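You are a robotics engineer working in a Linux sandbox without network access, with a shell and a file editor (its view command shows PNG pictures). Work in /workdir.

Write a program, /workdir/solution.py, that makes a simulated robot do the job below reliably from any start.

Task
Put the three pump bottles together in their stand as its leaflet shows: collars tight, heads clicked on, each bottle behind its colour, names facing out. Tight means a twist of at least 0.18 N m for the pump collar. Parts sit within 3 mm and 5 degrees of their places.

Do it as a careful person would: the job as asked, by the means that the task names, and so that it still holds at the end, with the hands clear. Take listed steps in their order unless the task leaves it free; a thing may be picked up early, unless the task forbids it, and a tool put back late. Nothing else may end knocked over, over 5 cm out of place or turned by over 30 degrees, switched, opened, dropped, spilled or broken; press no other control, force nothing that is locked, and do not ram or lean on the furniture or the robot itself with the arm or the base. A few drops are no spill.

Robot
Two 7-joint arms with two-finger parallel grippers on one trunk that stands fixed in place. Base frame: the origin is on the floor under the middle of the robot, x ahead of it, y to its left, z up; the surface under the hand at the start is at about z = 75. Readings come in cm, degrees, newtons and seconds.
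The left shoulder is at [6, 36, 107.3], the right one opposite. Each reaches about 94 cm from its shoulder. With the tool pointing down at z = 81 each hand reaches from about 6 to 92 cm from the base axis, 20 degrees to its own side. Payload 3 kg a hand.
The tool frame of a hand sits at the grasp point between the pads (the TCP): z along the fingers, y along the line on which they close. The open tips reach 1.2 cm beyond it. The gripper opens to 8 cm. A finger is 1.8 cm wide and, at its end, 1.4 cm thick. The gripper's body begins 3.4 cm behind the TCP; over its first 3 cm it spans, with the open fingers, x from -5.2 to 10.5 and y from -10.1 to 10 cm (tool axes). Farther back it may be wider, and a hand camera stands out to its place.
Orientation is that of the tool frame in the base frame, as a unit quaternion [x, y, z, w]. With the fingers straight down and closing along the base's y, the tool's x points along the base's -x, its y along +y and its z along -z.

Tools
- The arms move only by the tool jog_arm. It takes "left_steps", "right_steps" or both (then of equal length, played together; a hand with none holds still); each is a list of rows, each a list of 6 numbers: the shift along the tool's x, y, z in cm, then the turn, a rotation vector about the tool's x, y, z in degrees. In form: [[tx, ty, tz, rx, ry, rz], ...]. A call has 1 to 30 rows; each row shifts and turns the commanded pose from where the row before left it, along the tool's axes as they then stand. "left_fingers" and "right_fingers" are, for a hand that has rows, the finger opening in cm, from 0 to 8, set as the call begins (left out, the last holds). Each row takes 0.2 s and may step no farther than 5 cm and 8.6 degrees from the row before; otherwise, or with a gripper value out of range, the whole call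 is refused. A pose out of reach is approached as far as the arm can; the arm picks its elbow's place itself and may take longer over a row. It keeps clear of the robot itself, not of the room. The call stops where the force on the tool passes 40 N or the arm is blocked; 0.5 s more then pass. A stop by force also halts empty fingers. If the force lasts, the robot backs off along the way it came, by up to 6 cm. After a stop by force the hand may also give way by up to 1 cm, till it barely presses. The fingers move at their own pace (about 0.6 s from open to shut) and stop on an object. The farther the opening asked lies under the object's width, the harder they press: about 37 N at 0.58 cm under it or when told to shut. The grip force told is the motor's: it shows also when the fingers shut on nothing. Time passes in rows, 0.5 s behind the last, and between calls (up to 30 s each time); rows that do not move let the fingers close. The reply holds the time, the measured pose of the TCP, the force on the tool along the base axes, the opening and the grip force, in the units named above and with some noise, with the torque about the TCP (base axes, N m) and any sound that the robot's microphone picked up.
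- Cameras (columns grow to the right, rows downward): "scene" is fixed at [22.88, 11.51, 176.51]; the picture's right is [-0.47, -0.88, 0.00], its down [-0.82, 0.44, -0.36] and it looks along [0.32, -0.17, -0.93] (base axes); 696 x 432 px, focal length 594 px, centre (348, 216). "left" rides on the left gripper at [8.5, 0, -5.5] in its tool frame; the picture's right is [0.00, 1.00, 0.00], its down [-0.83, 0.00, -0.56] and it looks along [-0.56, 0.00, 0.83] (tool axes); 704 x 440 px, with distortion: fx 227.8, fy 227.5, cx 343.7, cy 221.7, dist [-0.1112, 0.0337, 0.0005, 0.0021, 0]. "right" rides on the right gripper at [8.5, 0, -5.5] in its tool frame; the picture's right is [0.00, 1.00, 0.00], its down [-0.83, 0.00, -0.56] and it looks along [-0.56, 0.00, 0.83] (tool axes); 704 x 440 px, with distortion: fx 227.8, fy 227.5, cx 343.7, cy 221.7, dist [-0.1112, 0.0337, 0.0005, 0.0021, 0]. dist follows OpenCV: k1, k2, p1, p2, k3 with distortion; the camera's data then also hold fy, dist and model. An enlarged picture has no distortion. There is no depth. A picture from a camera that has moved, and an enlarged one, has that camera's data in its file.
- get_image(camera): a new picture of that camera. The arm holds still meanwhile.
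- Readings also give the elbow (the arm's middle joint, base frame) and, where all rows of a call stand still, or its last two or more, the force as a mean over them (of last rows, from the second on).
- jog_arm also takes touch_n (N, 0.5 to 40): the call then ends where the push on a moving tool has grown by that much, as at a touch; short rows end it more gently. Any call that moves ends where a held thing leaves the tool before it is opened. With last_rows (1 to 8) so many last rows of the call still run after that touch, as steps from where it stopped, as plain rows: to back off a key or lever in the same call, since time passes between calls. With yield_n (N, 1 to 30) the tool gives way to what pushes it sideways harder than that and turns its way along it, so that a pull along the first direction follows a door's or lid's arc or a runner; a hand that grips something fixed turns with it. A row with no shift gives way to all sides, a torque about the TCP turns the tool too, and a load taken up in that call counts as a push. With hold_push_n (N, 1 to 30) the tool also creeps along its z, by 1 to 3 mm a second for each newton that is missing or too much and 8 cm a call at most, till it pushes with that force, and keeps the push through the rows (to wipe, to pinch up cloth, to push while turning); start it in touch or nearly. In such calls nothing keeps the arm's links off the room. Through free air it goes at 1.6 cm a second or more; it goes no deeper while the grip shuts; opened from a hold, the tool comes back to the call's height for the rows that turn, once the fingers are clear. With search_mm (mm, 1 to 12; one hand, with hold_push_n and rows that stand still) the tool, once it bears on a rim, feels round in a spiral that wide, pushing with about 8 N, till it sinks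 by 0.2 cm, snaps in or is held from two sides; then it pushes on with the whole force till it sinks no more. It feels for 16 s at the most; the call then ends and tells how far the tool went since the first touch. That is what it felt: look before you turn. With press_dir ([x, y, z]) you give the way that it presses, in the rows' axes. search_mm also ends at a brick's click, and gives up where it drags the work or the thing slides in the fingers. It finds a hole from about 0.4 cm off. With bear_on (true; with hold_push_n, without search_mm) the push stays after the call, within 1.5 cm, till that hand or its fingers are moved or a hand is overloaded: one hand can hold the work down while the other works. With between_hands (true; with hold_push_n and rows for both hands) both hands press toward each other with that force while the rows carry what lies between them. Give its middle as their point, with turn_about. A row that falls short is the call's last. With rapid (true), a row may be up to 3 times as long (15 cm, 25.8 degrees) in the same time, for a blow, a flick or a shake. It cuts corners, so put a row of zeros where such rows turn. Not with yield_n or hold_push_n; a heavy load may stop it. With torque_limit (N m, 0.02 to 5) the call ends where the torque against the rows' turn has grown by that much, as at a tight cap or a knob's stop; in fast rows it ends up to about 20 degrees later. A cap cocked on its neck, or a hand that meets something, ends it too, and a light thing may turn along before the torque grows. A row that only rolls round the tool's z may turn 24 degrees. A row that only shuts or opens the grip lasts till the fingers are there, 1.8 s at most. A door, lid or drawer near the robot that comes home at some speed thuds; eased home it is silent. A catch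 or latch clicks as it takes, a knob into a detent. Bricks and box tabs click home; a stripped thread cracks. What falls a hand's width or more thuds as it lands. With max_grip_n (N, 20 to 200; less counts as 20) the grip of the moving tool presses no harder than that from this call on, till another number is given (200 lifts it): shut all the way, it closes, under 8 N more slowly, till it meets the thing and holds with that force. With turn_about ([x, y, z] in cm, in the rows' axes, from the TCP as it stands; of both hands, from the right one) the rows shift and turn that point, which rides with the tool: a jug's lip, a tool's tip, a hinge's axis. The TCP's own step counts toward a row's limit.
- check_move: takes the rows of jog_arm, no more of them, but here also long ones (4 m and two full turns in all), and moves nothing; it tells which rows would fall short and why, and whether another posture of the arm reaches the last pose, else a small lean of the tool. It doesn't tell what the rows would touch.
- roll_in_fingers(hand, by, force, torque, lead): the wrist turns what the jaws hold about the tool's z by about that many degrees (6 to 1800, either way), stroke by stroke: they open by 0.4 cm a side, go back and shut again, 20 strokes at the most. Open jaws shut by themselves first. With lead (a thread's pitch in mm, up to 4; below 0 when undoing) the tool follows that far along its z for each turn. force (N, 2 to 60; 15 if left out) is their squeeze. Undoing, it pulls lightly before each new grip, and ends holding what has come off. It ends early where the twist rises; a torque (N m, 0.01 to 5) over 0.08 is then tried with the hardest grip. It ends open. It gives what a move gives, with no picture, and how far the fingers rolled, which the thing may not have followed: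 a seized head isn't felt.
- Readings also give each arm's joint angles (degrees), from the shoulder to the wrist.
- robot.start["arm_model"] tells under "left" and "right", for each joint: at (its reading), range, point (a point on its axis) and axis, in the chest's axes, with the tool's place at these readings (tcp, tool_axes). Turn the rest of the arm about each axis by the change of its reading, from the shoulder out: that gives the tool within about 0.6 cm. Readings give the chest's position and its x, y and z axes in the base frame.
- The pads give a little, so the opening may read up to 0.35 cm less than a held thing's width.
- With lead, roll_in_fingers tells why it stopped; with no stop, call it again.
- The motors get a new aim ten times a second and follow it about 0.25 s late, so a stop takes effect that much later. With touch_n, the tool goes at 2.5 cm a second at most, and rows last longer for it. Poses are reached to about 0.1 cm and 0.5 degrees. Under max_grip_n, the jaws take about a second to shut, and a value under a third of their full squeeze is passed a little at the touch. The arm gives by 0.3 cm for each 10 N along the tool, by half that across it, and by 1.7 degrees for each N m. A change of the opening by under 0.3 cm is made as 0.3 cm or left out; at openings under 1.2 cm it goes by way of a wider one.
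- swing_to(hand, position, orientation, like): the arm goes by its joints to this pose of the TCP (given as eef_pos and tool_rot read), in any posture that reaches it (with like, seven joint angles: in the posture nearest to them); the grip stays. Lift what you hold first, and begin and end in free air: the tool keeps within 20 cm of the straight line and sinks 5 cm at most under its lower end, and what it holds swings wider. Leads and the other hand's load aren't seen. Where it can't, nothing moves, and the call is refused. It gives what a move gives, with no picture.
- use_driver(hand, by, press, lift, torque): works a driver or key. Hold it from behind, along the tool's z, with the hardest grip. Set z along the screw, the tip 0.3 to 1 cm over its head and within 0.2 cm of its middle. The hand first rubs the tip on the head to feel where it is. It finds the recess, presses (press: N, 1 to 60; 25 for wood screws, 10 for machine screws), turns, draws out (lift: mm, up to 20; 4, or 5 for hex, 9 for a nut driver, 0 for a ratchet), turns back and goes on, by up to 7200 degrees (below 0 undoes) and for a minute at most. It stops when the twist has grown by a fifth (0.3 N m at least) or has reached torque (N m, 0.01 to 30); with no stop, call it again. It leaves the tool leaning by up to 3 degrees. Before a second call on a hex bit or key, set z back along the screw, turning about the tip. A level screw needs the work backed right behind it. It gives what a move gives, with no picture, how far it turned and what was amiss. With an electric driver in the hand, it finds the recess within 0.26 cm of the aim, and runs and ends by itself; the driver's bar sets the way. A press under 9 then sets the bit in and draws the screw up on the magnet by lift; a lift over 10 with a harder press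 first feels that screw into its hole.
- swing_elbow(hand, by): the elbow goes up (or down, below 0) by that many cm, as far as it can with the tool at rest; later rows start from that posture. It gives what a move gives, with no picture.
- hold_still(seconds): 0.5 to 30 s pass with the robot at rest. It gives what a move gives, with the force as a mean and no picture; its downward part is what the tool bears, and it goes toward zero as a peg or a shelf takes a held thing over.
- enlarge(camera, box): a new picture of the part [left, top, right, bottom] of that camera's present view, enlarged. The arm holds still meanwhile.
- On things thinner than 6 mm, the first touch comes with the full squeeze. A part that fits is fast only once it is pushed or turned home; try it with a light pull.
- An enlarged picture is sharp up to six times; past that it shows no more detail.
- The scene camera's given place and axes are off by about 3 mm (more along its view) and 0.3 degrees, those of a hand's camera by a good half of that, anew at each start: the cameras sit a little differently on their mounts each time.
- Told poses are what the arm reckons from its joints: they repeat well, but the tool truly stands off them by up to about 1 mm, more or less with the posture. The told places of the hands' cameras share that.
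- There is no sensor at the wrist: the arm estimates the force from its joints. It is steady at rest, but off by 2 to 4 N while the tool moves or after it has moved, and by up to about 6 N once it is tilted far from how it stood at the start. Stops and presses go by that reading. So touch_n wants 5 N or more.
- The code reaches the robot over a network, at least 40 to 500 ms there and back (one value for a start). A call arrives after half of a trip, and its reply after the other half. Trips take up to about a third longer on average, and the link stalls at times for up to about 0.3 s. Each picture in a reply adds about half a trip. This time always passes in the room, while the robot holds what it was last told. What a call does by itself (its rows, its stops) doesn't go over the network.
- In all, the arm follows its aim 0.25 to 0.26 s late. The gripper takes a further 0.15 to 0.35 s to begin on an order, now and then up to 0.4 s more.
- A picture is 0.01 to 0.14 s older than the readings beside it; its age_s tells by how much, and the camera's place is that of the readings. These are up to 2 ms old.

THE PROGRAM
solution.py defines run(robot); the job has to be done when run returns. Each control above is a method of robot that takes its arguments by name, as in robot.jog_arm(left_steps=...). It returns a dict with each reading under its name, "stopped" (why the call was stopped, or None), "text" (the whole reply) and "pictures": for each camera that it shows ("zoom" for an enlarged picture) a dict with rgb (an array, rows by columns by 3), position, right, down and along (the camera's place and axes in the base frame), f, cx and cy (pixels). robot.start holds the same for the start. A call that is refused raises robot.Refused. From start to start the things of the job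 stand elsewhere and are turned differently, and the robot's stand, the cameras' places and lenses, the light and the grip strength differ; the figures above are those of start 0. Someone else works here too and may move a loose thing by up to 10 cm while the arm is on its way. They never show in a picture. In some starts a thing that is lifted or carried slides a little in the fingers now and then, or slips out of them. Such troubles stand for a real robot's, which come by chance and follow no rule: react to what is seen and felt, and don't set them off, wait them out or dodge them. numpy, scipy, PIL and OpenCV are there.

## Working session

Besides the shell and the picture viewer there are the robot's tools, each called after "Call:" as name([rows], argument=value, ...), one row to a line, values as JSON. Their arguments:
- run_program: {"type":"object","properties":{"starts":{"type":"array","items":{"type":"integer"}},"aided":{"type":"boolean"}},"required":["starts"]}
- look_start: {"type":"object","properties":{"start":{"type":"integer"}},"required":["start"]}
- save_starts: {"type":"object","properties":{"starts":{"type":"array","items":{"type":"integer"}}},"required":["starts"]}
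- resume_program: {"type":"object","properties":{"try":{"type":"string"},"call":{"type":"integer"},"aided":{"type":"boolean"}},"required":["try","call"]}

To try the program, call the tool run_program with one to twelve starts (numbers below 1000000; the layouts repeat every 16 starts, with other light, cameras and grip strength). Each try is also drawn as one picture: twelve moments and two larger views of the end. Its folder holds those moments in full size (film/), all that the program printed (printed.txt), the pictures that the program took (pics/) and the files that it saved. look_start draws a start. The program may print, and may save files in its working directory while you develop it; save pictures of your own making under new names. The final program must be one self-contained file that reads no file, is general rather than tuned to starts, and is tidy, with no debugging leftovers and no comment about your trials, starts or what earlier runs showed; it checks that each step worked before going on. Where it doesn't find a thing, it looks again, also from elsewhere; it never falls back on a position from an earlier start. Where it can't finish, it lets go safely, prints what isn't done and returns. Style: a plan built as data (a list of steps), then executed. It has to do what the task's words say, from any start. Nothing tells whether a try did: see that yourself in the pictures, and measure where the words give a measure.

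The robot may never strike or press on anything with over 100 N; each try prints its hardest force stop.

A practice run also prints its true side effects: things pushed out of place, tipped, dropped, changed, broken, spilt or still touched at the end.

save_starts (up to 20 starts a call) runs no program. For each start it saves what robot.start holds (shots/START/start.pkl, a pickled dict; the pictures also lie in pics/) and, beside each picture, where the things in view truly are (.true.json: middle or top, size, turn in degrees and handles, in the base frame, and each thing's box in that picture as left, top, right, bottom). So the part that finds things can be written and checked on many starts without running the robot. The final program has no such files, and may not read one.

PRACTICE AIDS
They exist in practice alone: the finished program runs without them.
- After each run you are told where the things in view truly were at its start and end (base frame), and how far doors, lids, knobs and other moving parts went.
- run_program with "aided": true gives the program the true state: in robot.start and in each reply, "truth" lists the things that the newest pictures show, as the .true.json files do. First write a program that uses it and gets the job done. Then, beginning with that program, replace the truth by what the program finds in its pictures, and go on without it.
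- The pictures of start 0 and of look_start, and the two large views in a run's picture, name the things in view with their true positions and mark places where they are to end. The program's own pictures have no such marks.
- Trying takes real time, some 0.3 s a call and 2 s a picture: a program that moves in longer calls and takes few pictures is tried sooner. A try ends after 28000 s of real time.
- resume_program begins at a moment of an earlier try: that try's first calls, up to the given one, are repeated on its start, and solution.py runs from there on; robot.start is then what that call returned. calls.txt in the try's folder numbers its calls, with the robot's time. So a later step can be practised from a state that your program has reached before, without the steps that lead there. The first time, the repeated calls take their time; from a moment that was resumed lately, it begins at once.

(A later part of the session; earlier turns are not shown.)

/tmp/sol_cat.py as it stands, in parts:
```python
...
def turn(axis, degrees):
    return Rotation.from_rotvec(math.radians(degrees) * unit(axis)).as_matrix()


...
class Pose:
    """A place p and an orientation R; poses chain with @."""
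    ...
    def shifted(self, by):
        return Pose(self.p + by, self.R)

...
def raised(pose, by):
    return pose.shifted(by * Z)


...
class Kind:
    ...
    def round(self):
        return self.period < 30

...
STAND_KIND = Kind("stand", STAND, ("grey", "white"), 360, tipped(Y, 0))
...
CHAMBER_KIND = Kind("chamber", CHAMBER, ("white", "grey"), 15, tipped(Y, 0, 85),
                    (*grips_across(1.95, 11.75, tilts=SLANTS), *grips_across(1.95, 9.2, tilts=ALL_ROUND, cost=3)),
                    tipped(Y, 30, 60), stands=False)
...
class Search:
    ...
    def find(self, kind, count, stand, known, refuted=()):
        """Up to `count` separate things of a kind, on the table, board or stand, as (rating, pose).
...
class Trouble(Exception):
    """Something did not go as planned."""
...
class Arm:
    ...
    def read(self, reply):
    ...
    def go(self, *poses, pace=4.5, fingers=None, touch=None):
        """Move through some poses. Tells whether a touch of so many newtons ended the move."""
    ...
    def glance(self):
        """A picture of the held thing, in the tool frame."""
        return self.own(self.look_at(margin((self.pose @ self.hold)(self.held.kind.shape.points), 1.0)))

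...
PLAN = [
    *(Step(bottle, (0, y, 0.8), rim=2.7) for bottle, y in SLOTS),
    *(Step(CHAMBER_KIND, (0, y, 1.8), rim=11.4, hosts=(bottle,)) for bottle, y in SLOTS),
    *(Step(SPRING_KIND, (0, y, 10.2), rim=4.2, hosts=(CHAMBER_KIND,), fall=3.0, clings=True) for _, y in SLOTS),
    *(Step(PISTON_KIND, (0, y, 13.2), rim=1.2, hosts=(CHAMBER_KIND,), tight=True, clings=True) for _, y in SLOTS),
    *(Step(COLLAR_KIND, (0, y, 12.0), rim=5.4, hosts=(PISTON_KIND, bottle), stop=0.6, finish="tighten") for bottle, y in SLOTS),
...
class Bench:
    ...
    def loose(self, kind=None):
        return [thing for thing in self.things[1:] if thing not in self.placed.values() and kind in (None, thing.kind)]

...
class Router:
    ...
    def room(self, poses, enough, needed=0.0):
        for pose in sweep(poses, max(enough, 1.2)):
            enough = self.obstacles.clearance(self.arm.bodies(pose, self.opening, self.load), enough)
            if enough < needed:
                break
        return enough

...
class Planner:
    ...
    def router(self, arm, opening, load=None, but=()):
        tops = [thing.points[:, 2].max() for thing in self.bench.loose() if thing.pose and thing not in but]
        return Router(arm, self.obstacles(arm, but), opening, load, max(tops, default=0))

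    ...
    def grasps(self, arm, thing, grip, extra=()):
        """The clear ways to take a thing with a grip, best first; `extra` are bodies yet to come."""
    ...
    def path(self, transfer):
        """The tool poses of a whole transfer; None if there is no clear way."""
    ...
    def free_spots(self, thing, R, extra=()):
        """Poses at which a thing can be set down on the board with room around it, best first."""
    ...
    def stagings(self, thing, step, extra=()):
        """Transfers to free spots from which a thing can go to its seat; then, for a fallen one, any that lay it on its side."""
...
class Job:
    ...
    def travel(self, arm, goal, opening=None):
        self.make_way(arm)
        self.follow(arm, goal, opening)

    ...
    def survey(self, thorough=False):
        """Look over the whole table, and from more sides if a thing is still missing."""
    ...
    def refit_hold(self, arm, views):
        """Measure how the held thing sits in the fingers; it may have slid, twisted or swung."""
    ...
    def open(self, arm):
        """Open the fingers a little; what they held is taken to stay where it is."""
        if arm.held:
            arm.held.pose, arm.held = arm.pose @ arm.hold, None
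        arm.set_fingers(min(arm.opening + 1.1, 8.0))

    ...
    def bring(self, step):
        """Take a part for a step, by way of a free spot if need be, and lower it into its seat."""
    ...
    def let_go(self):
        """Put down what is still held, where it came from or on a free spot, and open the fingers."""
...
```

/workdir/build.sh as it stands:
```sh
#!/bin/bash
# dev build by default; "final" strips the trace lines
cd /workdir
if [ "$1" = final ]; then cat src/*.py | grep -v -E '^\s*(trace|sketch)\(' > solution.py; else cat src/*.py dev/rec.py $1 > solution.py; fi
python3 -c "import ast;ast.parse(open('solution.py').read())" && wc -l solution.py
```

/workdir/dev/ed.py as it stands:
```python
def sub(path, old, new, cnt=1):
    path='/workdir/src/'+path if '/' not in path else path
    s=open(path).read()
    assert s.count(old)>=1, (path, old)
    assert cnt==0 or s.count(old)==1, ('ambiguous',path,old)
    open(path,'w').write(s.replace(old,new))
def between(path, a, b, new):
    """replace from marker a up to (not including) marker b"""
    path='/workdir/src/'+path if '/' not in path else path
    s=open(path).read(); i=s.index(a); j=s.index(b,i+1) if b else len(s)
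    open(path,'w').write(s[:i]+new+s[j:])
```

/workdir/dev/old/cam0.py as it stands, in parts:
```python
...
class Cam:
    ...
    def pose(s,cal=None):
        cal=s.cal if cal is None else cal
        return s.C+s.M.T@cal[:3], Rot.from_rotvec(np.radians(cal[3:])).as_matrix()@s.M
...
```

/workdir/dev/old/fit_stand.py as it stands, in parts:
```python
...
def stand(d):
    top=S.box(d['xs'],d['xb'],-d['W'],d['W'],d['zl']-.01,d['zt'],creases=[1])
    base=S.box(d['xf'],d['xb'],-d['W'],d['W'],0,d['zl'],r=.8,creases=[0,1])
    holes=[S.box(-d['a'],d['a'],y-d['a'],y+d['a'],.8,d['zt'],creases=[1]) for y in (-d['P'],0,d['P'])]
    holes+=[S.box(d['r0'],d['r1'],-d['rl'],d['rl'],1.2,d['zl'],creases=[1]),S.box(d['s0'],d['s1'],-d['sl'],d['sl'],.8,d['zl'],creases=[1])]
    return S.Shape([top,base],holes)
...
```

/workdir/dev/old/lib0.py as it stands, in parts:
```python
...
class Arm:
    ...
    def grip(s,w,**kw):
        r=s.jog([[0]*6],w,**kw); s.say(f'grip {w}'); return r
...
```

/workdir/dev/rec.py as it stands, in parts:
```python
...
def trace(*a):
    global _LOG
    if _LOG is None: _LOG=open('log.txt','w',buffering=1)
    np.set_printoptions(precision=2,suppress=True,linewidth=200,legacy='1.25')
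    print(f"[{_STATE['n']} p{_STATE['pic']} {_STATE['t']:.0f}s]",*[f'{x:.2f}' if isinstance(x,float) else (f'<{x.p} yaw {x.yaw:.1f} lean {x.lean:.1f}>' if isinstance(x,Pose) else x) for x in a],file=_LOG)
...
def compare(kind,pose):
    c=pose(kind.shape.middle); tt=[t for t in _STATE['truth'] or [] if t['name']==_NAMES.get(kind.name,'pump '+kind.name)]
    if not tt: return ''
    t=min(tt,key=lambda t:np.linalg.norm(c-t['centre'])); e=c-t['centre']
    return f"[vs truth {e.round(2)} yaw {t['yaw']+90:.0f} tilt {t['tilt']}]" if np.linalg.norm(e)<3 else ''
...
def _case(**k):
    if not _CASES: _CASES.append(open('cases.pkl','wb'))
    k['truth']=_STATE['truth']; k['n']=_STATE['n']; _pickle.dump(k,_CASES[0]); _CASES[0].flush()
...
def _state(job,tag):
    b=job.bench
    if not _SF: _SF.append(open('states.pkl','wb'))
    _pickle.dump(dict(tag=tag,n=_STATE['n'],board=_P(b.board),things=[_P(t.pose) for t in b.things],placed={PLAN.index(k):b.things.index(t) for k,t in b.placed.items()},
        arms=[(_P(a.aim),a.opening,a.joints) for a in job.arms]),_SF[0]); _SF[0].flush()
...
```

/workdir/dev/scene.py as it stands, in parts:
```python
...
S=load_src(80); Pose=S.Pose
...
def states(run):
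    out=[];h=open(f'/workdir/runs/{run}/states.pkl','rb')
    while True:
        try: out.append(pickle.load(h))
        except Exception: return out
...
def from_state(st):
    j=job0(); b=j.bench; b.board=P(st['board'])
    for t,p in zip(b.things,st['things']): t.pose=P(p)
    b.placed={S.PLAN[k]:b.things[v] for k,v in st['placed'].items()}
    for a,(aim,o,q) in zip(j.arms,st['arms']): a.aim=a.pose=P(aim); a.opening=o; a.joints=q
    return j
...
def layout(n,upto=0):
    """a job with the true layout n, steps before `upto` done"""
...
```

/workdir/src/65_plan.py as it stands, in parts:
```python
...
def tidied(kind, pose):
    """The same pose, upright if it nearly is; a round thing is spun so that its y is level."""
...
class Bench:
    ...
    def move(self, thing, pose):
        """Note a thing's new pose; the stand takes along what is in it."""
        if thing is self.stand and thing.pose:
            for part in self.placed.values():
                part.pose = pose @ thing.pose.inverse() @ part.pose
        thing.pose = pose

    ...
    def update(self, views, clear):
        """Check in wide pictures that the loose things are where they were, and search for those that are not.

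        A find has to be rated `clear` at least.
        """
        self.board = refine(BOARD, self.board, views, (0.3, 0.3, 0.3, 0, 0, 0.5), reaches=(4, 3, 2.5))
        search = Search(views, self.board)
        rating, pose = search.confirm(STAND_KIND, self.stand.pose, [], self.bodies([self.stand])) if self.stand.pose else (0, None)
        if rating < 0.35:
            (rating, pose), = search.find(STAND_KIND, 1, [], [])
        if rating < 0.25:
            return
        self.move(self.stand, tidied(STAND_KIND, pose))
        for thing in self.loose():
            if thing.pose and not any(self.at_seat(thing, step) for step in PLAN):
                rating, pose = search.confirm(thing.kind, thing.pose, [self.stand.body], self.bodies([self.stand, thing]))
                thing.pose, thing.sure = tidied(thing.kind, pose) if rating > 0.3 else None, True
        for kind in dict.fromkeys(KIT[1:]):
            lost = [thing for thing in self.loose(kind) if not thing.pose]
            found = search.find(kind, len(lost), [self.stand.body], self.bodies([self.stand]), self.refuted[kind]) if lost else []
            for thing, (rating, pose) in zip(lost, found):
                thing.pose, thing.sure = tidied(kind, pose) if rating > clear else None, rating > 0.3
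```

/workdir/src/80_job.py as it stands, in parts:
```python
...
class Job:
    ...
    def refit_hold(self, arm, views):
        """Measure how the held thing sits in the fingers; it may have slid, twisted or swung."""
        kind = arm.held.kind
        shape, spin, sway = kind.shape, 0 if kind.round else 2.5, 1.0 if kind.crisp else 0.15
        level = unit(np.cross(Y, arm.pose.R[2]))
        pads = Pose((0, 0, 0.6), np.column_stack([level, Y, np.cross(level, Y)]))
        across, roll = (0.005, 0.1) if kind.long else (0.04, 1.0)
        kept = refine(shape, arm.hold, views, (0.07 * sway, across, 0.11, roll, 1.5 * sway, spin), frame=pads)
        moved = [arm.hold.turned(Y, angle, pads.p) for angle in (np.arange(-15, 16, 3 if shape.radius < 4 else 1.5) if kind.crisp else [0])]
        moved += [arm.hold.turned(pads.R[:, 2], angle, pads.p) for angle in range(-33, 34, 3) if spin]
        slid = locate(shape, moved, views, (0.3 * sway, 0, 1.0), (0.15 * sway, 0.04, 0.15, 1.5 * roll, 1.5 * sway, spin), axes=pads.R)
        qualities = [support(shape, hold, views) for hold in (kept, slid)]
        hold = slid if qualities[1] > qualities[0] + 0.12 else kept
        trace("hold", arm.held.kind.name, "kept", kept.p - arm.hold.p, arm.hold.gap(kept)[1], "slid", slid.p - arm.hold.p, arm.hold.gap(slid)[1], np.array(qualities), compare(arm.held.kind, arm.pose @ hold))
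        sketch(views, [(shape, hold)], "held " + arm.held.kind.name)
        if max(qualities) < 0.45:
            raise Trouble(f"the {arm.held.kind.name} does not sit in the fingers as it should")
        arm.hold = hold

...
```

```bash
cd /workdir; for s in 86 88 92; do echo == $s; awk '/STEP put in the drip tray/{f=1} f' runs/026_start$s/log.txt | grep -E "hold|sighted|inserted|TROUBLE|CHECK|relocated (drip|name)" | cut -c1-190 | head -24; done; echo; grep -E "found drip" runs/026_start95/log.txt runs/025_start95/log.txt| cut -c1-200 | head -5;  grep -E "stage|drip tray" runs/025_start95/log.txt | head -8 | cut -c1-200
```

```text
== 86
[178 p39 227s] relocated drip tray <[55.98  1.03 76.09] yaw 0.1 lean 0.4> moved [ 0.24  0.07 -0.04] 0 0.93 [vs truth [-0.01  0.03 -0.06] yaw 0 tilt 0]
[188 p40 242s] hold drip tray kept [-0.02  0.    0.04] 0.65 slid [-0.22  0.    0.22] 0.94 [0.85 0.98] [vs truth [ 0.2   0.   -0.17] yaw 0 tilt 1]
[210 p43 264s] relocated drip tray <[76.66 28.56 76.12] yaw 0.9 lean 1.2> moved [-0.31  0.02 -0.14] 0 0.95 [vs truth [-0.02  0.06 -0.03] yaw 1 tilt 0]
[231 p47 287s] hold drip tray kept [ 0.02  0.01 -0.04] 0.10 slid [-0.1  -0.04  0.03] 1.16 [0.97 0.97] [vs truth [-0.01 -0.15 -0.  ] yaw 0 tilt 1]
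[238 p48 300s] sighted drip tray stand [ 0.01  0.09 -0.08] 0.96 part [0.   0.03 0.03] 0.35 0.97 [vs truth [-0.03 -0.02 -0.08] yaw 0 tilt 1]
[245 p48 310s] inserted drip tray height 0.01 end 0.00 [ 0.1 -1.   1.9] [vs truth [-0.03 -0.14 -0.01] yaw 0 tilt 0]
[260 p51 328s] relocated drip tray <[68.46  0.97 77.69] yaw -0.5 lean 0.3> moved [-0.01  0.01 -0.07] 0.75 0.98 [vs truth [-0.04 -0.03 -0.06] yaw 0 tilt 0]
[260 p51 328s] CHECK put in the drip tray <[-0.01  0.01 -0.07] yaw -0.5 lean 0.5> spin -0.48
[280 p55 350s] relocated name strip <[53.53 26.08 76.1 ] yaw 0.0 lean 0.1> moved [ 0.17  0.03 -0.25] 0 0.97 [vs truth [ 0.03  0.08 -0.1 ] yaw 0 tilt 0]
[300 p59 369s] hold name strip kept [ 0.13  0.02 -0.03] 0.77 slid [0.12 0.02 0.05] 0.85 [1.   0.99] [vs truth [ 0.03 -0.01 -0.01] yaw 0 tilt 1]
[307 p60 383s] sighted name strip stand [ 0.    0.04 -0.12] 0.94 part [0.   0.03 0.06] 0.35 0.98 [vs truth [ 0.02  0.05 -0.09] yaw 0 tilt 1]
[313 p60 392s] inserted name strip height 0.02 end 0.00 [ 0.5 -0.7  1.3] [vs truth [ 0.02  0.11 -0.32] yaw 0 tilt 2]
[328 p63 410s] relocated name strip <[66.    1.02 77.67] yaw -0.0 lean 0.6> moved [-0.    0.15 -0.07] 0.75 0.96 [vs truth [-0.    0.01 -0.13] yaw 0 tilt 0]
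[328 p63 410s] CHECK put in the name strip <[-0.    0.15 -0.07] yaw -0.0 lean 0.4> spin -0.02
== 88
[199 p42 276s] relocated drip tray <[ 56.29 -12.99  76.22] yaw 4.2 lean 0.3> moved [ 0.06  0.11 -0.02] 0 0.91 [vs truth [-0.01  0.01  0.07] yaw 4 tilt 0]
[212 p43 296s] hold drip tray kept [-0.01  0.    0.06] 0.56 slid [ 0.43 -0.03 -0.18] 10.67 [0.65 0.91] [vs truth [-0.31 -0.07  0.55] yaw 0 tilt 1]
[234 p46 319s] relocated drip tray <[72.45 18.41 76.19] yaw 2.2 lean 0.8> moved [ 0.55 -0.07 -0.1 ] 0 0.96 [vs truth [0.04 0.01 0.04] yaw 2 tilt 0]
[255 p50 343s] hold drip tray kept [ 0.07  0.01 -0.02] 0.22 slid [ 0.01 -0.02  0.2 ] 1.03 [0.98 0.97] [vs truth [ 0.01 -0.08  0.01] yaw 0 tilt 1]
[262 p51 356s] sighted drip tray stand [ 0.    0.13 -0.06] 0.96 part [ 0.   -0.04 -0.09] 0.02 0.98 [vs truth [ 0.1   0.05 -0.05] yaw 0 tilt 1]
[269 p51 366s] inserted drip tray height -0.05 end 0.00 [ 0.3 -1.1  3.5] [vs truth [ 0.06 -0.1  -0.05] yaw 0 tilt 0]
[284 p54 385s] relocated drip tray <[63.51 -8.96 77.69] yaw 0.1 lean 0.8> moved [-0.    0.15 -0.09] 0.75 0.94 [vs truth [ 0.12  0.04 -0.06] yaw 0 tilt 0]
[284 p54 385s] CHECK put in the drip tray <[-0.    0.15 -0.09] yaw -0.0 lean 1.7> spin -0.04
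[304 p58 406s] relocated name strip <[48.57 15.98 76.12] yaw 0.1 lean 0.6> moved [ 0.14  0.07 -0.43] 0 0.97 [vs truth [ 0.06 -0.03 -0.08] yaw 0 tilt 0]
[323 p62 425s] hold name strip kept [ 0.04  0.01 -0.01] 0.25 slid [0.03 0.01 0.  ] 0.31 [0.99 1.  ] [vs truth [ 0.02 -0.06  0.02] yaw 0 tilt 1]
[330 p63 438s] sighted name strip stand [ 0.02  0.03 -0.04] 0.94 part [0.   0.04 0.  ] 0.03 0.97 [vs truth [ 0.01  0.13 -0.04] yaw 0 tilt 1]
[334 p63 444s] inserted name strip height -0.03 end 0.00 [0.9 1.  2.7] [vs truth [ 0.05 -0.03  0.01] yaw 0 tilt 0]
[349 p66 462s] relocated name strip <[61.1  -9.04 77.68] yaw 0.2 lean 0.2> moved [ 0.04  0.07 -0.15] 0.75 0.98 [vs truth [ 0.09  0.06 -0.12] yaw 0 tilt 0]
[349 p66 462s] CHECK put in the name strip <[ 0.04  0.07 -0.15] yaw -0.1 lean 0.3> spin -0.05
== 92
[200 p42 263s] relocated drip tray <[39.25 -7.77 76.21] yaw 166.6 lean 1.0> moved [ 0.04 -0.05 -0.02] 0 0.98 [vs truth [-0.06 -0.07  0.06] yaw 167 tilt 0]
[210 p43 274s] hold drip tray kept [0.03 0.01 0.01] 0.27 slid [-0.07  0.01  0.12] 1.27 [1. 1.] [vs truth [-0.08  0.06 -0.06] yaw 180 tilt 0]
[235 p46 305s] relocated drip tray <[37.05 -4.21 76.12] yaw 179.6 lean 1.2> moved [-0.   -0.15 -0.12] 0 0.95 [vs truth [-0.03 -0.01 -0.03] yaw 180 tilt 0]
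[253 p50 329s] hold drip tray kept [ 0.03 -0.04 -0.02] 0.28 slid [-0.08 -0.05 -0.08] 0.92 [0.98 0.96] [vs truth [ 0.07 -0.01 -0.03] yaw 0 tilt 1]
[258 p50 339s] inserted drip tray height -0.01 end 0.00 [-1.5 -1.2  1.8] [vs truth [-0.02 -0.01  0.05] yaw 0 tilt 0]
[273 p53 358s] relocated drip tray <[53.5  -4.05 77.86] yaw -0.1 lean 0.8> moved [ 0.03 -0.03  0.  ] 0.75 0.96 [vs truth [ 0.01 -0.05  0.11] yaw 0 tilt 0]
[273 p53 358s] CHECK put in the drip tray <[ 0.03 -0.03  0.  ] yaw -0.1 lean 0.7> spin -0.08
[294 p57 383s] relocated name strip <[38.5  20.92 76.16] yaw -0.1 lean 0.4> moved [ 0.09 -0.05 -0.17] 0 0.99 [vs truth [ 0.   -0.08 -0.04] yaw 0 tilt 0]
[314 p61 404s] hold name strip kept [0.05 0.02 0.01] 0.32 slid [0.06 0.02 0.04] 0.32 [0.99 1.  ] [vs truth [-0.05 -0.1   0.04] yaw 0 tilt 0]
[321 p62 417s] sighted name strip stand [ 0.13  0.2  -0.03] 0.94 part [ 0.   -0.04  0.05] 0.16 0.99 [vs truth [0.06 0.01 0.04] yaw 0 tilt 0]
[328 p62 427s] inserted name strip height -0.00 end 0.00 [ 0.5 -2.8 -1.1] [vs truth [-0.07 -0.19  0.06] yaw 0 tilt 0]
[343 p65 444s] relocated name strip <[50.96 -4.11 77.74] yaw -0.3 lean 0.4> moved [-0.01  0.05 -0.09] 0.75 0.98 [vs truth [-0.05 -0.12 -0.06] yaw 0 tilt 0]
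[343 p65 444s] CHECK put in the name strip <[-0.01  0.05 -0.09] yaw -0.2 lean 0.1> spin -0.20

runs/026_start95/log.txt:[26 p12 30s] found drip tray [(0.43, [33.0, -6.7, 75.0], 1), (0.15, [39.8, 21.5, 77.8], 87)]
runs/026_start95/log.txt:[205 p54 292s] found drip tray [(0.38, [33.7, -6.7, 75.9], 27), (0.24, [68.3, 11.5, 75.0], 1)]
runs/026_start95/log.txt:[239 p70 360s] found drip tray [(0.26, [67.4, 11.5, 76.6], 87), (0.22, [67.3, 6.1, 76.7], 85)]
runs/026_start95/log.txt:[273 p86 437s] found drip tray [(0.25, [68.2, 11.5, 75.1], 0), (0.45, [33.0, -6.7, 75.1], 1)]
runs/026_start95/log.txt:[307 p102 515s] found drip tray [(0.21, [67.4, 6.6, 76.5], 85), (0.42, [33.1, -6.7, 75.0], 0)]
[26 p12 32s] found drip tray [(0.43, [33.0, -6.7, 75.1], 1), (0.38, [29.5, 39.4, 75.1], 0)]
[975 p157 1420s] stage head <[ 41.82 -21.48  76.25] yaw -90.7 lean 0.0> to <[43.28 -3.99 76.26] yaw 0.1 lean 0.0> left 4.60
[1091 p178 1580s] STEP put in the drip tray
[1094 p178 1589s] stage drip tray <[32.75 -6.76 74.99] yaw 0.7 lean 0.0> to <[41.94 -3.99 76.24] yaw 0.1 lean 0.0> right 3.50
[1102 p180 1600s] relocated drip tray <[33.   -6.64 74.9 ] yaw 0.5 lean 1.2> moved [ 0.26  0.12 -0.09] 0 0.92 [vs truth [-0.02 -0.04 -0.05] yaw 0 tilt 0]
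[1110 p180 1610s] gripped drip tray 0.24 [-1.4  0.5  0.2]
[1115 p181 1615s] hold drip tray kept [-0.19  0.02  0.12] 1.62 slid [-0.27  0.01  0.17] 0.96 [0.79 0.81] [vs truth [ 0.2  -0.04 -0.03] yaw 0 tilt 1]
[1120 p181 1622s] transfer drip tray <[41.91 -3.99 76.24] yaw 0.2 lean 0.0> right cost 0.00 open 1.80 height 0.00
```

```bash
cd /workdir && cat > /tmp/e.py <<'E'
from ed import *
f='src/80_job.py'
sub(f,'''        across, roll = (0.005, 0.1) if kind.long else (0.04, 1.0)
''','''        across, roll = (0.005, 0.1) if kind.long and abs(arm.hold.R[1, 1]) < 0.5 else (0.04, 1.0)
''')
E
./py /tmp/e.py; cat > /tmp/t.py <<'E'
from scene import *
import time
for upto in (18,):
  for flat in (0,1):
    j=layout(15,upto); th=j.bench.loose(S.TRAY_KIND)[0]; step=S.PLAN[18]
    if flat: th.pose=Pose((33,-6.7,75),S.turn(S.Z,1))
    print(th.pose.p,th.pose.lean, th.pose.R[:,2])
    t0=time.time(); k=0
    for tr in S.islice(j.planner.stagings(th,step),30):
        k+=1
        if j.planner.path(tr): print('ok',k,tr.grasp.arm.side,tr.grasp.grip.cost,tr.goal.p); break
    else: print('none',k)
    print(time.time()-t0)
for st in states('026_start95'):
    if st['tag'][:2]==('do',18):
        j=from_state(st); th=j.bench.loose(S.TRAY_KIND)[0]; print(th.pose.p,th.pose.R[:,2], len(j.planner.free_spots(th,np.eye(3))), [(a.side,g.cost) for a in j.arms for g in th.kind.grips if j.planner.grasps(a,th,g)]); break
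E
./py /tmp/t.py; grep -E "drip tray" runs/024_start79/log.txt | cut -c1-200 | head -12
```

```text
[33.028 -6.62  75.836] 25.999999999999996 [0.438 0.023 0.899]
ok 1 left 4.0 [42.  -4.  76.2]
0.2041478157043457
[33.  -6.7 75. ] 0.0 [0. 0. 1.]
ok 1 right 3.5 [42.  -4.  76.2]
0.1680912971496582
[32.992 -6.637 74.99 ] [0. 0. 1.] 15 [('left', 3.5), ('left', 4.0), ('left', 4.3), ('left', 4.0), ('left', 4.3), ('left', 4.5), ('left', 3.5), ('left', 4.0), ('left', 4.3), ('left', 4.0), ('left', 4.3), ('left', 4.5), ('right', 3.5), ('right', 4.0), ('right', 4.3), ('right', 4.0), ('right', 4.3), ('right', 4.5), ('right', 3.5), ('right', 4.0), ('right', 4.3), ('right', 4.0), ('right', 4.3), ('right', 4.5)]
[26 p12 29s] found drip tray [(0.44, [33.1, -6.5, 75.0], 1), (0.37, [29.5, 39.3, 75.1], 0)]
[969 p173 1387s] STEP put in the drip tray
[973 p173 1394s] stage drip tray <[32.91 -6.65 75.01] yaw 2.4 lean 0.0> to <[41.96 -4.02 76.2 ] yaw -0.0 lean 0.0> right 3.50
[980 p175 1404s] relocated drip tray <[32.86 -6.6  74.88] yaw 0.5 lean 2.2> moved [-0.04  0.05 -0.12] [0.96 0.98] [vs truth [ 0.03  0.09 -0.07] yaw 0 tilt 0]
[988 p175 1414s] gripped drip tray 0.26 [-0.7 -0.7 -0.6]
[993 p176 1418s] hold drip tray kept [-0.09  0.06  0.19] 1.15 slid [-0.18  0.03  0.27] 0.77 [0.9 0.9] [vs truth [ 0.09 -0.13 -0.11] yaw 0 tilt 1]
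[1002 p176 1429s] transfer drip tray <[42.05 -3.93 76.2 ] yaw 0.1 lean 0.0> right cost 0.00 open 1.80 height 0.00
[1010 p178 1440s] relocated drip tray <[41.94 -3.87 76.2 ] yaw -0.2 lean 0.4> moved [-0.11  0.06  0.  ] [0.99 0.99] [vs truth [0.04 0.04 0.05] yaw 0 tilt 0]
[1017 p178 1448s] gripped drip tray 0.22 [ 1.9 -0.5  0.7]
[1028 p182 1464s] hold drip tray kept [-0.43  0.04  0.21] 2.24 slid [-0.54  0.01  0.31] 1.39 [0.97 0.97] [vs truth [ 0.05 -0.11 -0.09] yaw 180 tilt 2]
[1032 p182 1471s] inserted drip tray height -0.03 end 0.00 [-0.4 -0.6  1.5] [vs truth [ 0.01 -0.14 -0.09] yaw 180 tilt 0]
[1040 p184 1479s] relocated drip tray <[53.49 -4.05 77.86] yaw -179.7 lean 0.7> moved [0.04 0.06 0.08] [0.99 1.  ] [vs truth [-0.01 -0.06  0.11] yaw 180 tilt 0]
```

```bash
cd /workdir && cat > /tmp/t.py <<'E'
import glob,re
for f in sorted(glob.glob('/workdir/runs/0[12]*/log.txt')):
    L=open(f).read().split('\n')
    g=None
    for i,l in enumerate(L):
        if '] gripped' in l: g=i
        if '] stop' in l and 'left the tool' in l:
            nxt=[x for x in L[i+1:i+60] if re.search(r'\] (transfer|stage|CHECK|found)',x)][:2]
            print(f.split('/')[3],'calls since grip',int(l.split()[0][1:])-int(L[g].split()[0][1:]) if g else None,L[g].split('gripped')[1][:16] if g else '',re.search(r'row \d+',l).group(),l[l.rfind('now the')+8:][:52],'|',' / '.join(x.split('] ',1)[1][:70] for x in nxt))
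E
python3 /tmp/t.py | cut -c1-290; ls runs/*/log.txt | wc -l
```

```text
019_start32 calls since grip 0  blue bottle 2.6 row 5  [ 66.8   13.24 105.56] for [ 69.61 -16.49 105.61] [ | 
021_start32 calls since grip 22  piston 0.68 [-0 row 3  [54.44  8.24 90.73] for [54.42  8.16 86.62] [-0.7 - | found piston [(0.05, [64.7, 54.2, 75.6], 60), (0.05, [66.1, 51.3, 75.8 / found piston [(0.09, [69.8, 52.8, 75.4], 30), (0.03, [64.7, 51.7, 75.5
021_start34 calls since grip 2  blue bottle 2.6 row 1  [61.01 30.2  91.78] for [ 61.01  30.27 105.27] [ 0. | found blue bottle [(0.78, [60.9, 30.1, 76.2], 0), (0.28, [59.8, 27.5,  / transfer blue bottle <[60.91 30.02 76.23] yaw 86.4 lean 0.0> left cost
022_start33 calls since grip 1  cream bottle 2. row 3  [75.81 16.98 91.19] for [75.86 16.97 91.16] [ 1.  - | found cream bottle [(0.5, [75.6, 16.8, 76.4], 1), (0.15, [73.9, 14.6,  / found spring [(0.26, [54.3, 14.8, 76.9], 90), (0.23, [54.3, 11.9, 77.0
024_start65 calls since grip 2  spring 1.15 [ 0 row 1  [62.41 18.37 81.88] for [62.43 18.34 84.97] [-0.6 - | found spring [(0.52, [63.0, 18.0, 76.8], 89), (0.12, [45.5, 47.8, 75.5 / transfer spring <[62.47 14.17 76.18] yaw 0.0 lean 0.0> left cost 0.00 
024_start70 calls since grip 26  spring 1.15 [1. row 6  [60.48  0.54 88.99] for [52.37  0.18 84.1 ] [ 2.2   | found drip tray [(0.64, [62.5, -5.7, 76.3], 0), (0.35, [44.7, 45.0, 75 / found spring [(0.14, [45.4, 20.8, 75.3], 31), (0.13, [45.5, -10.9, 75.
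024_start79 calls since grip 1  name strip 0.33 row 3  [38.5  11.76 82.25] for [38.49 11.74 82.21] [ 0.    | found name strip [(0.73, [38.4, 20.6, 76.3], 1), (0.43, [38.4, 25.5, 7 / transfer name strip <[38.38 20.56 76.29] yaw -180.0 lean 0.0> left cos
025_start84 calls since grip 3  spring 1.15 [-1 row 2  [67.56 17.02 85.12] for [67.54 17.03 85.13] [0.2 0. | found stand [(0.29, [73.7, -14.0, 76.3], 0), (0.1, [45.3, -17.8, 75.1] / found spring [(0.42, [67.6, 16.1, 76.9], 89), (0.15, [45.4, -25.8, 75.
025_start95 calls since grip 1  drip tray 0.24  row 3 [ 43.1  -12.6   81.25] for [ 43.04 -12.58  81.27] [- | found stand [(0.36, [58.7, -4.0, 76.4], 1), (0.14, [58.7, 2.7, 76.3],  / found drip tray [(0.72, [41.6, -4.0, 76.2], 2), (0.41, [41.6, -7.8, 76
026_start95 calls since grip 1  blue bottle 2.6 row 3  [60.96 30.33 90.93] for [60.96 30.33 90.98] [-1.3 - | found blue bottle [(0.78, [61.0, 30.1, 76.4], 0), (0.26, [60.0, 27.8,  / transfer blue bottle <[60.95 30.14 76.37] yaw 85.8 lean 0.0> left cost
68
```

```bash
cd /workdir && cat > /tmp/e.py <<'E'
from ed import *
between('src/65_plan.py','''        if rating < 0.35:
            (rating, pose), = search.find(STAND_KIND''','''        for thing in self.loose():
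            if thing.pose and not any''','''        if rating < 0.35:
            (elsewhere, other), = search.find(STAND_KIND, 1, [], [])
            pose = other if elsewhere > max(rating + 0.1, 0.25) else self.stand.pose
        if pose is None:
            return
        self.move(self.stand, tidied(STAND_KIND, pose))
''')
E
./py /tmp/e.py; cat > dev/x_drop.py <<'E'
# drops each part once just after the lift, and sees whether the program gets it into a working grip again
_rng=np.random.default_rng()
_lift=Job.lift; _DROP={}
def _l2(s,grasp):
    _lift(s,grasp); arm=grasp.arm
    if _DROP.pop('now',0):
        a=_rng.uniform(0,6.28); v=_rng.uniform(0,1.2)*np.array([math.cos(a),math.sin(a),0])
        if grasp.thing.kind is CHAMBER_KIND: arm.go(raised(arm.aim,2)); v=v*0
        way=[arm.aim.shifted(k*v+0.5*k*Z) for k in(1,2,3,4)]
        if s.planner.router(arm,arm.opening+2,arm.load).room([arm.aim]+way,1)<0.3: way=[raised(arm.aim,0.5*k) for k in(1,2,3,4)]
        arm.held=None
        arm.go(*way,pace=2,fingers=min(arm.opening+2,8))
        trace('DROPPED',grasp.thing.kind.name,v)
        raise Trouble('dropped')
Job.lift=_l2
def _ins(s,transfer,step):
    arm=transfer.grasp.arm; th=arm.held
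    s.travel(arm,raised(arm.aim,1)); s.refit_hold(arm,[arm.glance()])
    trace('RECOVERED',step.kind.name,compare(step.kind,arm.pose@arm.hold))
    s.let_go(); s.bench.placed[step]=th
Job.insert=_ins
def _w(s,plan):
    s.survey()
    for k in _LIST:
        step=PLAN[k]; _DROP['now']=1; unsure=False
        for n in range(5):
            try:
                trace('STEP',str(step),n); _state(s,('do',k))
                if unsure:
                    s.let_go(); s.survey(n>2); _state(s,('do',k))
                    trace('KNOWN',[(t.pose.p.round(1).tolist(),round(t.pose.lean),t.sure,compare(t.kind,t.pose)) if t.pose else None for t in s.bench.loose(step.kind)])
                    _case(what='truth')
                # the dropped one first
                th=_DROP.get('thing')
                s.bring(step); break
            except Trouble as t:
                trace('TROUBLE',str(step),t); unsure=True
        else:
            trace('GAVE UP',step.kind.name); s.let_go()
Job.work=_w
_LIST=[15,16,17,12,13,14,9,10,11,19,18,3,4,5]
E
./build.sh dev/x_drop.py; sed -n '/def update/,$p' src/65_plan.py | head -24
```

```text
2146 solution.py
    def update(self, views, clear):
        """Check in wide pictures that the loose things are where they were, and search for those that are not.

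        A find has to be rated `clear` at least.
        """
        self.board = refine(BOARD, self.board, views, (0.3, 0.3, 0.3, 0, 0, 0.5), reaches=(4, 3, 2.5))
        search = Search(views, self.board)
        rating, pose = search.confirm(STAND_KIND, self.stand.pose, [], self.bodies([self.stand])) if self.stand.pose else (0, None)
        if rating < 0.35:
            (elsewhere, other), = search.find(STAND_KIND, 1, [], [])
            pose = other if elsewhere > max(rating + 0.1, 0.25) else self.stand.pose
        if pose is None:
            return
        self.move(self.stand, tidied(STAND_KIND, pose))
        for thing in self.loose():
            if thing.pose and not any(self.at_seat(thing, step) for step in PLAN):
                rating, pose = search.confirm(thing.kind, thing.pose, [self.stand.body], self.bodies([self.stand, thing]))
                thing.pose, thing.sure = tidied(thing.kind, pose) if rating > 0.3 else None, True
        for kind in dict.fromkeys(KIT[1:]):
            lost = [thing for thing in self.loose(kind) if not thing.pose]
            found = search.find(kind, len(lost), [self.stand.body], self.bodies([self.stand]), self.refuted[kind]) if lost else []
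            for thing, (rating, pose) in zip(lost, found):
                thing.pose, thing.sure = tidied(kind, pose) if rating > clear else None, rating > 0.3
```

Call:
run_program(starts=[96,106,100,103], aided=true)

```text
start 96: the program crashed; ended at 1358 s after 801 calls; force stops 0; side effects: none; picture: runs/027_start96/film.png
truly, at the start (base frame, cm): refill bottle middle [66.0, 8.5, 82.4], turned -90.0 degrees; pump chamber middle [66.0, -26.5, 82.5], turned -90.0 degrees; pump spring middle [51.9, 2.8, 77.7], turned -165.0 degrees; pump piston middle [56.8, 5.5, 78.3], turned -48.0 degrees; refill bottle middle [66.0, 16.9, 82.4], turned -86.0 degrees; pump chamber middle [66.0, -34.0, 82.5], turned -90.0 degrees; pump spring middle [41.2, 20.8, 77.7], turned 23.0 degrees; pump piston middle [40.6, 17.7, 78.3], turned -146.0 degrees; refill bottle middle [65.5, 26.5, 82.4], turned -82.0 degrees; pump chamber middle [66.0, -41.5, 82.5], turned -90.0 degrees; pump spring middle [60.6, 16.4, 77.7], turned 20.0 degrees; pump piston middle [48.1, 5.2, 78.3], turned -31.0 degrees; drip tray middle [46.5, -10.5, 77.0], turned -54.0 degrees; name strip middle [43.5, 16.0, 77.6], turned -90.0 degrees; pump collar middle [57.0, -26.5, 77.6], turned -90.0 degrees; pump head middle [47.1, -26.5, 77.2], turned -90.0 degrees
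truly, at the end (base frame, cm): refill bottle middle [66.0, 8.5, 82.4], turned -90.0 degrees; pump chamber middle [66.0, -26.5, 82.5], turned -90.0 degrees; pump spring middle [51.9, 2.8, 77.7], turned -163.0 degrees; pump piston middle [41.8, -16.5, 78.3], turned 74.0 degrees; refill bottle middle [66.0, 16.9, 82.4], turned -86.0 degrees; pump chamber middle [66.0, -34.0, 82.5], turned -90.0 degrees; pump spring middle [41.2, 20.8, 77.7], turned 23.0 degrees; pump piston middle [56.8, -36.5, 76.8], turned -82.0 degrees; refill bottle middle [65.5, 26.5, 82.4], turned -82.0 degrees; pump chamber middle [66.0, -41.5, 82.5], turned -90.0 degrees; pump spring middle [60.6, 16.4, 77.7], turned 20.0 degrees; pump piston middle [49.2, 1.8, 76.8], turned 19.0 degrees; drip tray middle [46.5, -10.5, 77.0], turned -54.0 degrees; name strip middle [43.5, 16.0, 77.6], turned -90.0 degrees; pump collar middle [49.3, -4.1, 77.6], turned -90.0 degrees; pump head middle [48.6, -20.5, 77.2], turned 64.0 degrees
Traceback (most recent call last):
  File "solution.py", line 2046, in run
    try: _run(_Rec(robot))
         ~~~~^^^^^^^^^^^^^
  File "solution.py", line 2013, in run
    job.work(PLAN)
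    ~~~~~~~~^^^^^^
  File "solution.py", line 2140, in _w
    s.bring(step); break
    ~~~~~~~^^^^^^
  File "solution.py", line 1839, in bring
    self.take(transfer.grasp)
    ~~~~~~~~~^^^^^^^^^^^^^^^^
  File "solution.py", line 1692, in take
    views = self.broadside(thing.kind, thing.pose) + self.inspect(arm, grasp.hover, margin(thing.points, 1.0), grasp.opening)
                                                     ~~~~~~~~~~~~^^^^^^^^^^^^^^^^^^^^^^^^^^^^^^^^^^^^^^^^^^^^^^^^^^^^^^^^^^^^
  File "solution.py", line 1601, in inspect
    self.travel(arm, pose, opening)
    ~~~~~~~~~~~^^^^^^^^^^^^^^^^^^^^
  File "solution.py", line 1519, in travel
    self.follow(arm, goal, opening)
    ~~~~~~~~~~~^^^^^^^^^^^^^^^^^^^^
  File "solution.py", line 1529, in follow
    arm.go(*leg[1:], pace=pace, fingers=opening if leg is legs[-1] else None)
    ~~~~~~^^^^^^^^^^^^^^^^^^^^^^^^^^^^^^^^^^^^^^^^^^^^^^^^^^^^^^^^^^^^^^^^^^^
  File "solution.py", line 952, in go
    touched = self.jog(poses, pace, touch_n=touch, **{f"{self.side}_fingers": fingers})
  File "solution.py", line 947, in jog
    self.aim = poses[-1]
               ~~~~~^^^^
IndexError: tuple index out of range

start 106: the program crashed; ended at 1084 s after 771 calls; force stops 0; side effects: none; picture: runs/027_start106/film.png
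truly, at the start (base frame, cm): refill bottle middle [56.0, 13.5, 82.4], turned -90.0 degrees; pump chamber middle [56.0, -21.5, 82.5], turned -90.0 degrees; pump spring middle [30.0, -2.8, 77.7], turned -59.0 degrees; pump piston middle [42.4, 2.3, 78.3], turned 74.0 degrees; refill bottle middle [56.0, 21.9, 82.4], turned -86.0 degrees; pump chamber middle [56.0, -29.0, 82.5], turned -90.0 degrees; pump spring middle [28.5, 6.2, 76.5], turned 129.0 degrees; pump piston middle [39.4, 7.1, 78.3], turned -103.0 degrees; refill bottle middle [56.0, 30.3, 82.4], turned -93.0 degrees; pump chamber middle [56.0, -36.5, 82.5], turned -90.0 degrees; pump spring middle [37.6, 22.3, 77.7], turned 112.0 degrees; pump piston middle [32.2, 2.3, 78.3], turned 173.0 degrees; drip tray middle [36.0, -4.0, 77.0], turned -90.0 degrees; name strip middle [33.5, 21.0, 77.6], turned -90.0 degrees; pump collar middle [48.5, -22.2, 77.6], turned -16.0 degrees; pump head middle [38.3, -22.2, 77.2], turned -117.0 degrees
truly, at the end (base frame, cm): refill bottle middle [56.0, 13.5, 82.4], turned -90.0 degrees; pump chamber middle [56.0, -21.5, 82.5], turned -90.0 degrees; pump spring middle [30.0, -2.8, 77.7], turned -59.0 degrees; pump piston middle [42.0, -1.5, 78.3], turned 75.0 degrees; refill bottle middle [56.0, 21.9, 82.4], turned -86.0 degrees; pump chamber middle [56.0, -29.0, 82.5], turned -90.0 degrees; pump spring middle [28.5, 6.2, 76.5], turned 129.0 degrees; pump piston middle [39.4, 8.6, 78.3], turned -103.0 degrees; refill bottle middle [56.0, 30.3, 82.4], turned -93.0 degrees; pump chamber middle [56.0, -36.5, 82.5], turned -90.0 degrees; pump spring middle [37.6, 22.3, 77.7], turned 112.0 degrees; pump piston middle [42.0, 3.5, 78.3], turned 173.0 degrees; drip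 tray middle [36.0, -4.0, 77.0], turned -90.0 degrees; name strip middle [33.5, 21.0, 77.6], turned -90.0 degrees; pump collar middle [46.8, -21.6, 77.6], turned -16.0 degrees; pump head middle [38.2, -22.4, 77.2], turned -117.0 degrees
Traceback (most recent call last):
  File "solution.py", line 2046, in run
    try: _run(_Rec(robot))
         ~~~~^^^^^^^^^^^^^
  File "solution.py", line 2013, in run
    job.work(PLAN)
    ~~~~~~~~^^^^^^
  File "solution.py", line 2135, in _w
    s.let_go(); s.survey(n>2); _state(s,('do',k))
                ~~~~~~~~^^^^^
  File "solution.py", line 1578, in survey
    self.travel(arm, pose, 8.0)
    ~~~~~~~~~~~^^^^^^^^^^^^^^^^
  File "solution.py", line 1519, in travel
    self.follow(arm, goal, opening)
    ~~~~~~~~~~~^^^^^^^^^^^^^^^^^^^^
  File "solution.py", line 1529, in follow
    arm.go(*leg[1:], pace=pace, fingers=opening if leg is legs[-1] else None)
    ~~~~~~^^^^^^^^^^^^^^^^^^^^^^^^^^^^^^^^^^^^^^^^^^^^^^^^^^^^^^^^^^^^^^^^^^^
  File "solution.py", line 952, in go
    touched = self.jog(poses, pace, touch_n=touch, **{f"{self.side}_fingers": fingers})
  File "solution.py", line 947, in jog
    self.aim = poses[-1]
               ~~~~~^^^^
IndexError: tuple index out of range

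start 100: the program crashed; ended at 1101 s after 800 calls; force stops 0; side effects: none; picture: runs/027_start100/film.png
truly, at the start (base frame, cm): refill bottle middle [76.0, 3.5, 82.4], turned -90.0 degrees; pump chamber middle [76.0, -31.5, 82.5], turned -90.0 degrees; pump spring middle [59.7, -12.5, 77.7], turned 164.0 degrees; pump piston middle [55.6, -25.4, 78.3], turned 140.0 degrees; refill bottle middle [76.0, 11.9, 82.4], turned -86.0 degrees; pump chamber middle [76.0, -39.0, 82.5], turned -90.0 degrees; pump spring middle [67.6, 16.9, 77.7], turned -114.0 degrees; pump piston middle [65.9, 25.8, 78.3], turned 122.0 degrees; refill bottle middle [76.0, 20.3, 82.4], turned -93.0 degrees; pump chamber middle [76.0, -46.5, 82.5], turned -90.0 degrees; pump spring middle [50.7, -4.8, 77.7], turned -32.0 degrees; pump piston middle [60.2, -0.6, 78.3], turned -98.0 degrees; drip tray middle [50.2, -19.3, 77.0], turned -91.0 degrees; name strip middle [53.5, 11.0, 77.6], turned -90.0 degrees; pump collar middle [67.0, -31.5, 77.6], turned -90.0 degrees; pump head middle [57.1, -31.5, 77.2], turned -90.0 degrees
truly, at the end (base frame, cm): refill bottle middle [76.0, 3.5, 82.4], turned -90.0 degrees; pump chamber middle [76.0, -31.5, 82.5], turned -90.0 degrees; pump spring middle [59.7, -12.5, 77.7], turned 164.0 degrees; pump piston middle [51.9, -1.5, 78.3], turned 141.0 degrees; refill bottle middle [76.0, 11.9, 82.4], turned -86.0 degrees; pump chamber middle [76.0, -39.0, 82.5], turned -90.0 degrees; pump spring middle [67.6, 16.9, 77.7], turned -114.0 degrees; pump piston middle [67.2, 1.1, 76.8], turned 66.0 degrees; refill bottle middle [76.0, 20.3, 82.4], turned -93.0 degrees; pump chamber middle [76.0, -46.5, 82.5], turned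 -90.0 degrees; pump spring middle [50.7, -4.8, 77.7], turned -32.0 degrees; pump piston middle [59.4, -1.4, 78.3], turned -98.0 degrees; drip tray middle [50.2, -19.3, 77.0], turned -91.0 degrees; name strip middle [53.5, 11.0, 77.6], turned -90.0 degrees; pump collar middle [56.9, -6.5, 77.6], turned -89.0 degrees; pump head middle [55.9, -31.0, 77.2], turned -90.0 degrees
Traceback (most recent call last):
  File "solution.py", line 2046, in run
    try: _run(_Rec(robot))
         ~~~~^^^^^^^^^^^^^
  File "solution.py", line 2013, in run
    job.work(PLAN)
    ~~~~~~~~^^^^^^
  File "solution.py", line 2135, in _w
    s.let_go(); s.survey(n>2); _state(s,('do',k))
                ~~~~~~~~^^^^^
  File "solution.py", line 1578, in survey
    self.travel(arm, pose, 8.0)
    ~~~~~~~~~~~^^^^^^^^^^^^^^^^
  File "solution.py", line 1519, in travel
    self.follow(arm, goal, opening)
    ~~~~~~~~~~~^^^^^^^^^^^^^^^^^^^^
  File "solution.py", line 1529, in follow
    arm.go(*leg[1:], pace=pace, fingers=opening if leg is legs[-1] else None)
    ~~~~~~^^^^^^^^^^^^^^^^^^^^^^^^^^^^^^^^^^^^^^^^^^^^^^^^^^^^^^^^^^^^^^^^^^^
  File "solution.py", line 952, in go
    touched = self.jog(poses, pace, touch_n=touch, **{f"{self.side}_fingers": fingers})
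  File "solution.py", line 947, in jog
    self.aim = poses[-1]
               ~~~~~^^^^
IndexError: tuple index out of range

start 103: the program crashed; ended at 1241 s after 944 calls; force stops 0; side effects: none; picture: runs/027_start103/film.png
truly, at the start (base frame, cm): refill bottle middle [61.0, 18.5, 82.4], turned -90.0 degrees; pump chamber middle [61.0, -16.5, 82.5], turned -90.0 degrees; pump spring middle [43.5, 12.1, 77.7], turned 3.0 degrees; pump piston middle [36.7, -12.6, 78.3], turned 24.0 degrees; refill bottle middle [61.0, 26.9, 82.4], turned -86.0 degrees; pump chamber middle [61.0, -24.0, 82.5], turned -90.0 degrees; pump spring middle [36.2, 29.0, 77.7], turned -73.0 degrees; pump piston middle [53.9, 32.8, 78.3], turned -123.0 degrees; refill bottle middle [61.0, 35.3, 82.4], turned -93.0 degrees; pump chamber middle [61.0, -31.5, 82.5], turned -90.0 degrees; pump spring middle [55.2, 41.9, 76.5], turned 6.0 degrees; pump piston middle [39.0, 40.5, 78.3], turned 5.0 degrees; drip tray middle [39.2, -0.4, 77.0], turned -104.0 degrees; name strip middle [38.5, 26.0, 77.6], turned -90.0 degrees; pump collar middle [52.0, -16.5, 77.6], turned -90.0 degrees; pump head middle [43.0, -17.0, 77.2], turned 83.0 degrees
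truly, at the end (base frame, cm): refill bottle middle [61.0, 18.5, 82.4], turned -90.0 degrees; pump chamber middle [61.0, -16.5, 82.5], turned -90.0 degrees; pump spring middle [43.5, 12.1, 77.7], turned 3.0 degrees; pump piston middle [47.0, -1.6, 78.3], turned 99.0 degrees; refill bottle middle [61.0, 26.9, 82.4], turned -86.0 degrees; pump chamber middle [61.0, -24.0, 82.5], turned -90.0 degrees; pump spring middle [36.2, 29.0, 77.7], turned -73.0 degrees; pump piston middle [44.5, 1.0, 78.3], turned 132.0 degrees; refill bottle middle [61.0, 35.3, 82.4], turned -93.0 degrees; pump chamber middle [61.0, -31.5, 82.5], turned -90.0 degrees; pump spring middle [55.2, 41.9, 76.5], turned 6.0 degrees; pump piston middle [47.0, 3.5, 78.3], turned -50.0 degrees; drip tray middle [39.2, -0.4, 77.0], turned -104.0 degrees; name strip middle [38.5, 26.0, 77.6], turned -90.0 degrees; pump collar middle [44.5, -6.5, 77.6], turned -99.0 degrees; pump head middle [43.6, -18.3, 77.2], turned 84.0 degrees
Traceback (most recent call last):
  File "solution.py", line 2046, in run
    try: _run(_Rec(robot))
         ~~~~^^^^^^^^^^^^^
  File "solution.py", line 2013, in run
    job.work(PLAN)
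    ~~~~~~~~^^^^^^
  File "solution.py", line 2135, in _w
    s.let_go(); s.survey(n>2); _state(s,('do',k))
                ~~~~~~~~^^^^^
  File "solution.py", line 1578, in survey
    self.travel(arm, pose, 8.0)
    ~~~~~~~~~~~^^^^^^^^^^^^^^^^
  File "solution.py", line 1519, in travel
    self.follow(arm, goal, opening)
    ~~~~~~~~~~~^^^^^^^^^^^^^^^^^^^^
  File "solution.py", line 1529, in follow
    arm.go(*leg[1:], pace=pace, fingers=opening if leg is legs[-1] else None)
    ~~~~~~^^^^^^^^^^^^^^^^^^^^^^^^^^^^^^^^^^^^^^^^^^^^^^^^^^^^^^^^^^^^^^^^^^^
  File "solution.py", line 952, in go
    touched = self.jog(poses, pace, touch_n=touch, **{f"{self.side}_fingers": fingers})
  File "solution.py", line 947, in jog
    self.aim = poses[-1]
               ~~~~~^^^^
IndexError: tuple index out of range
```

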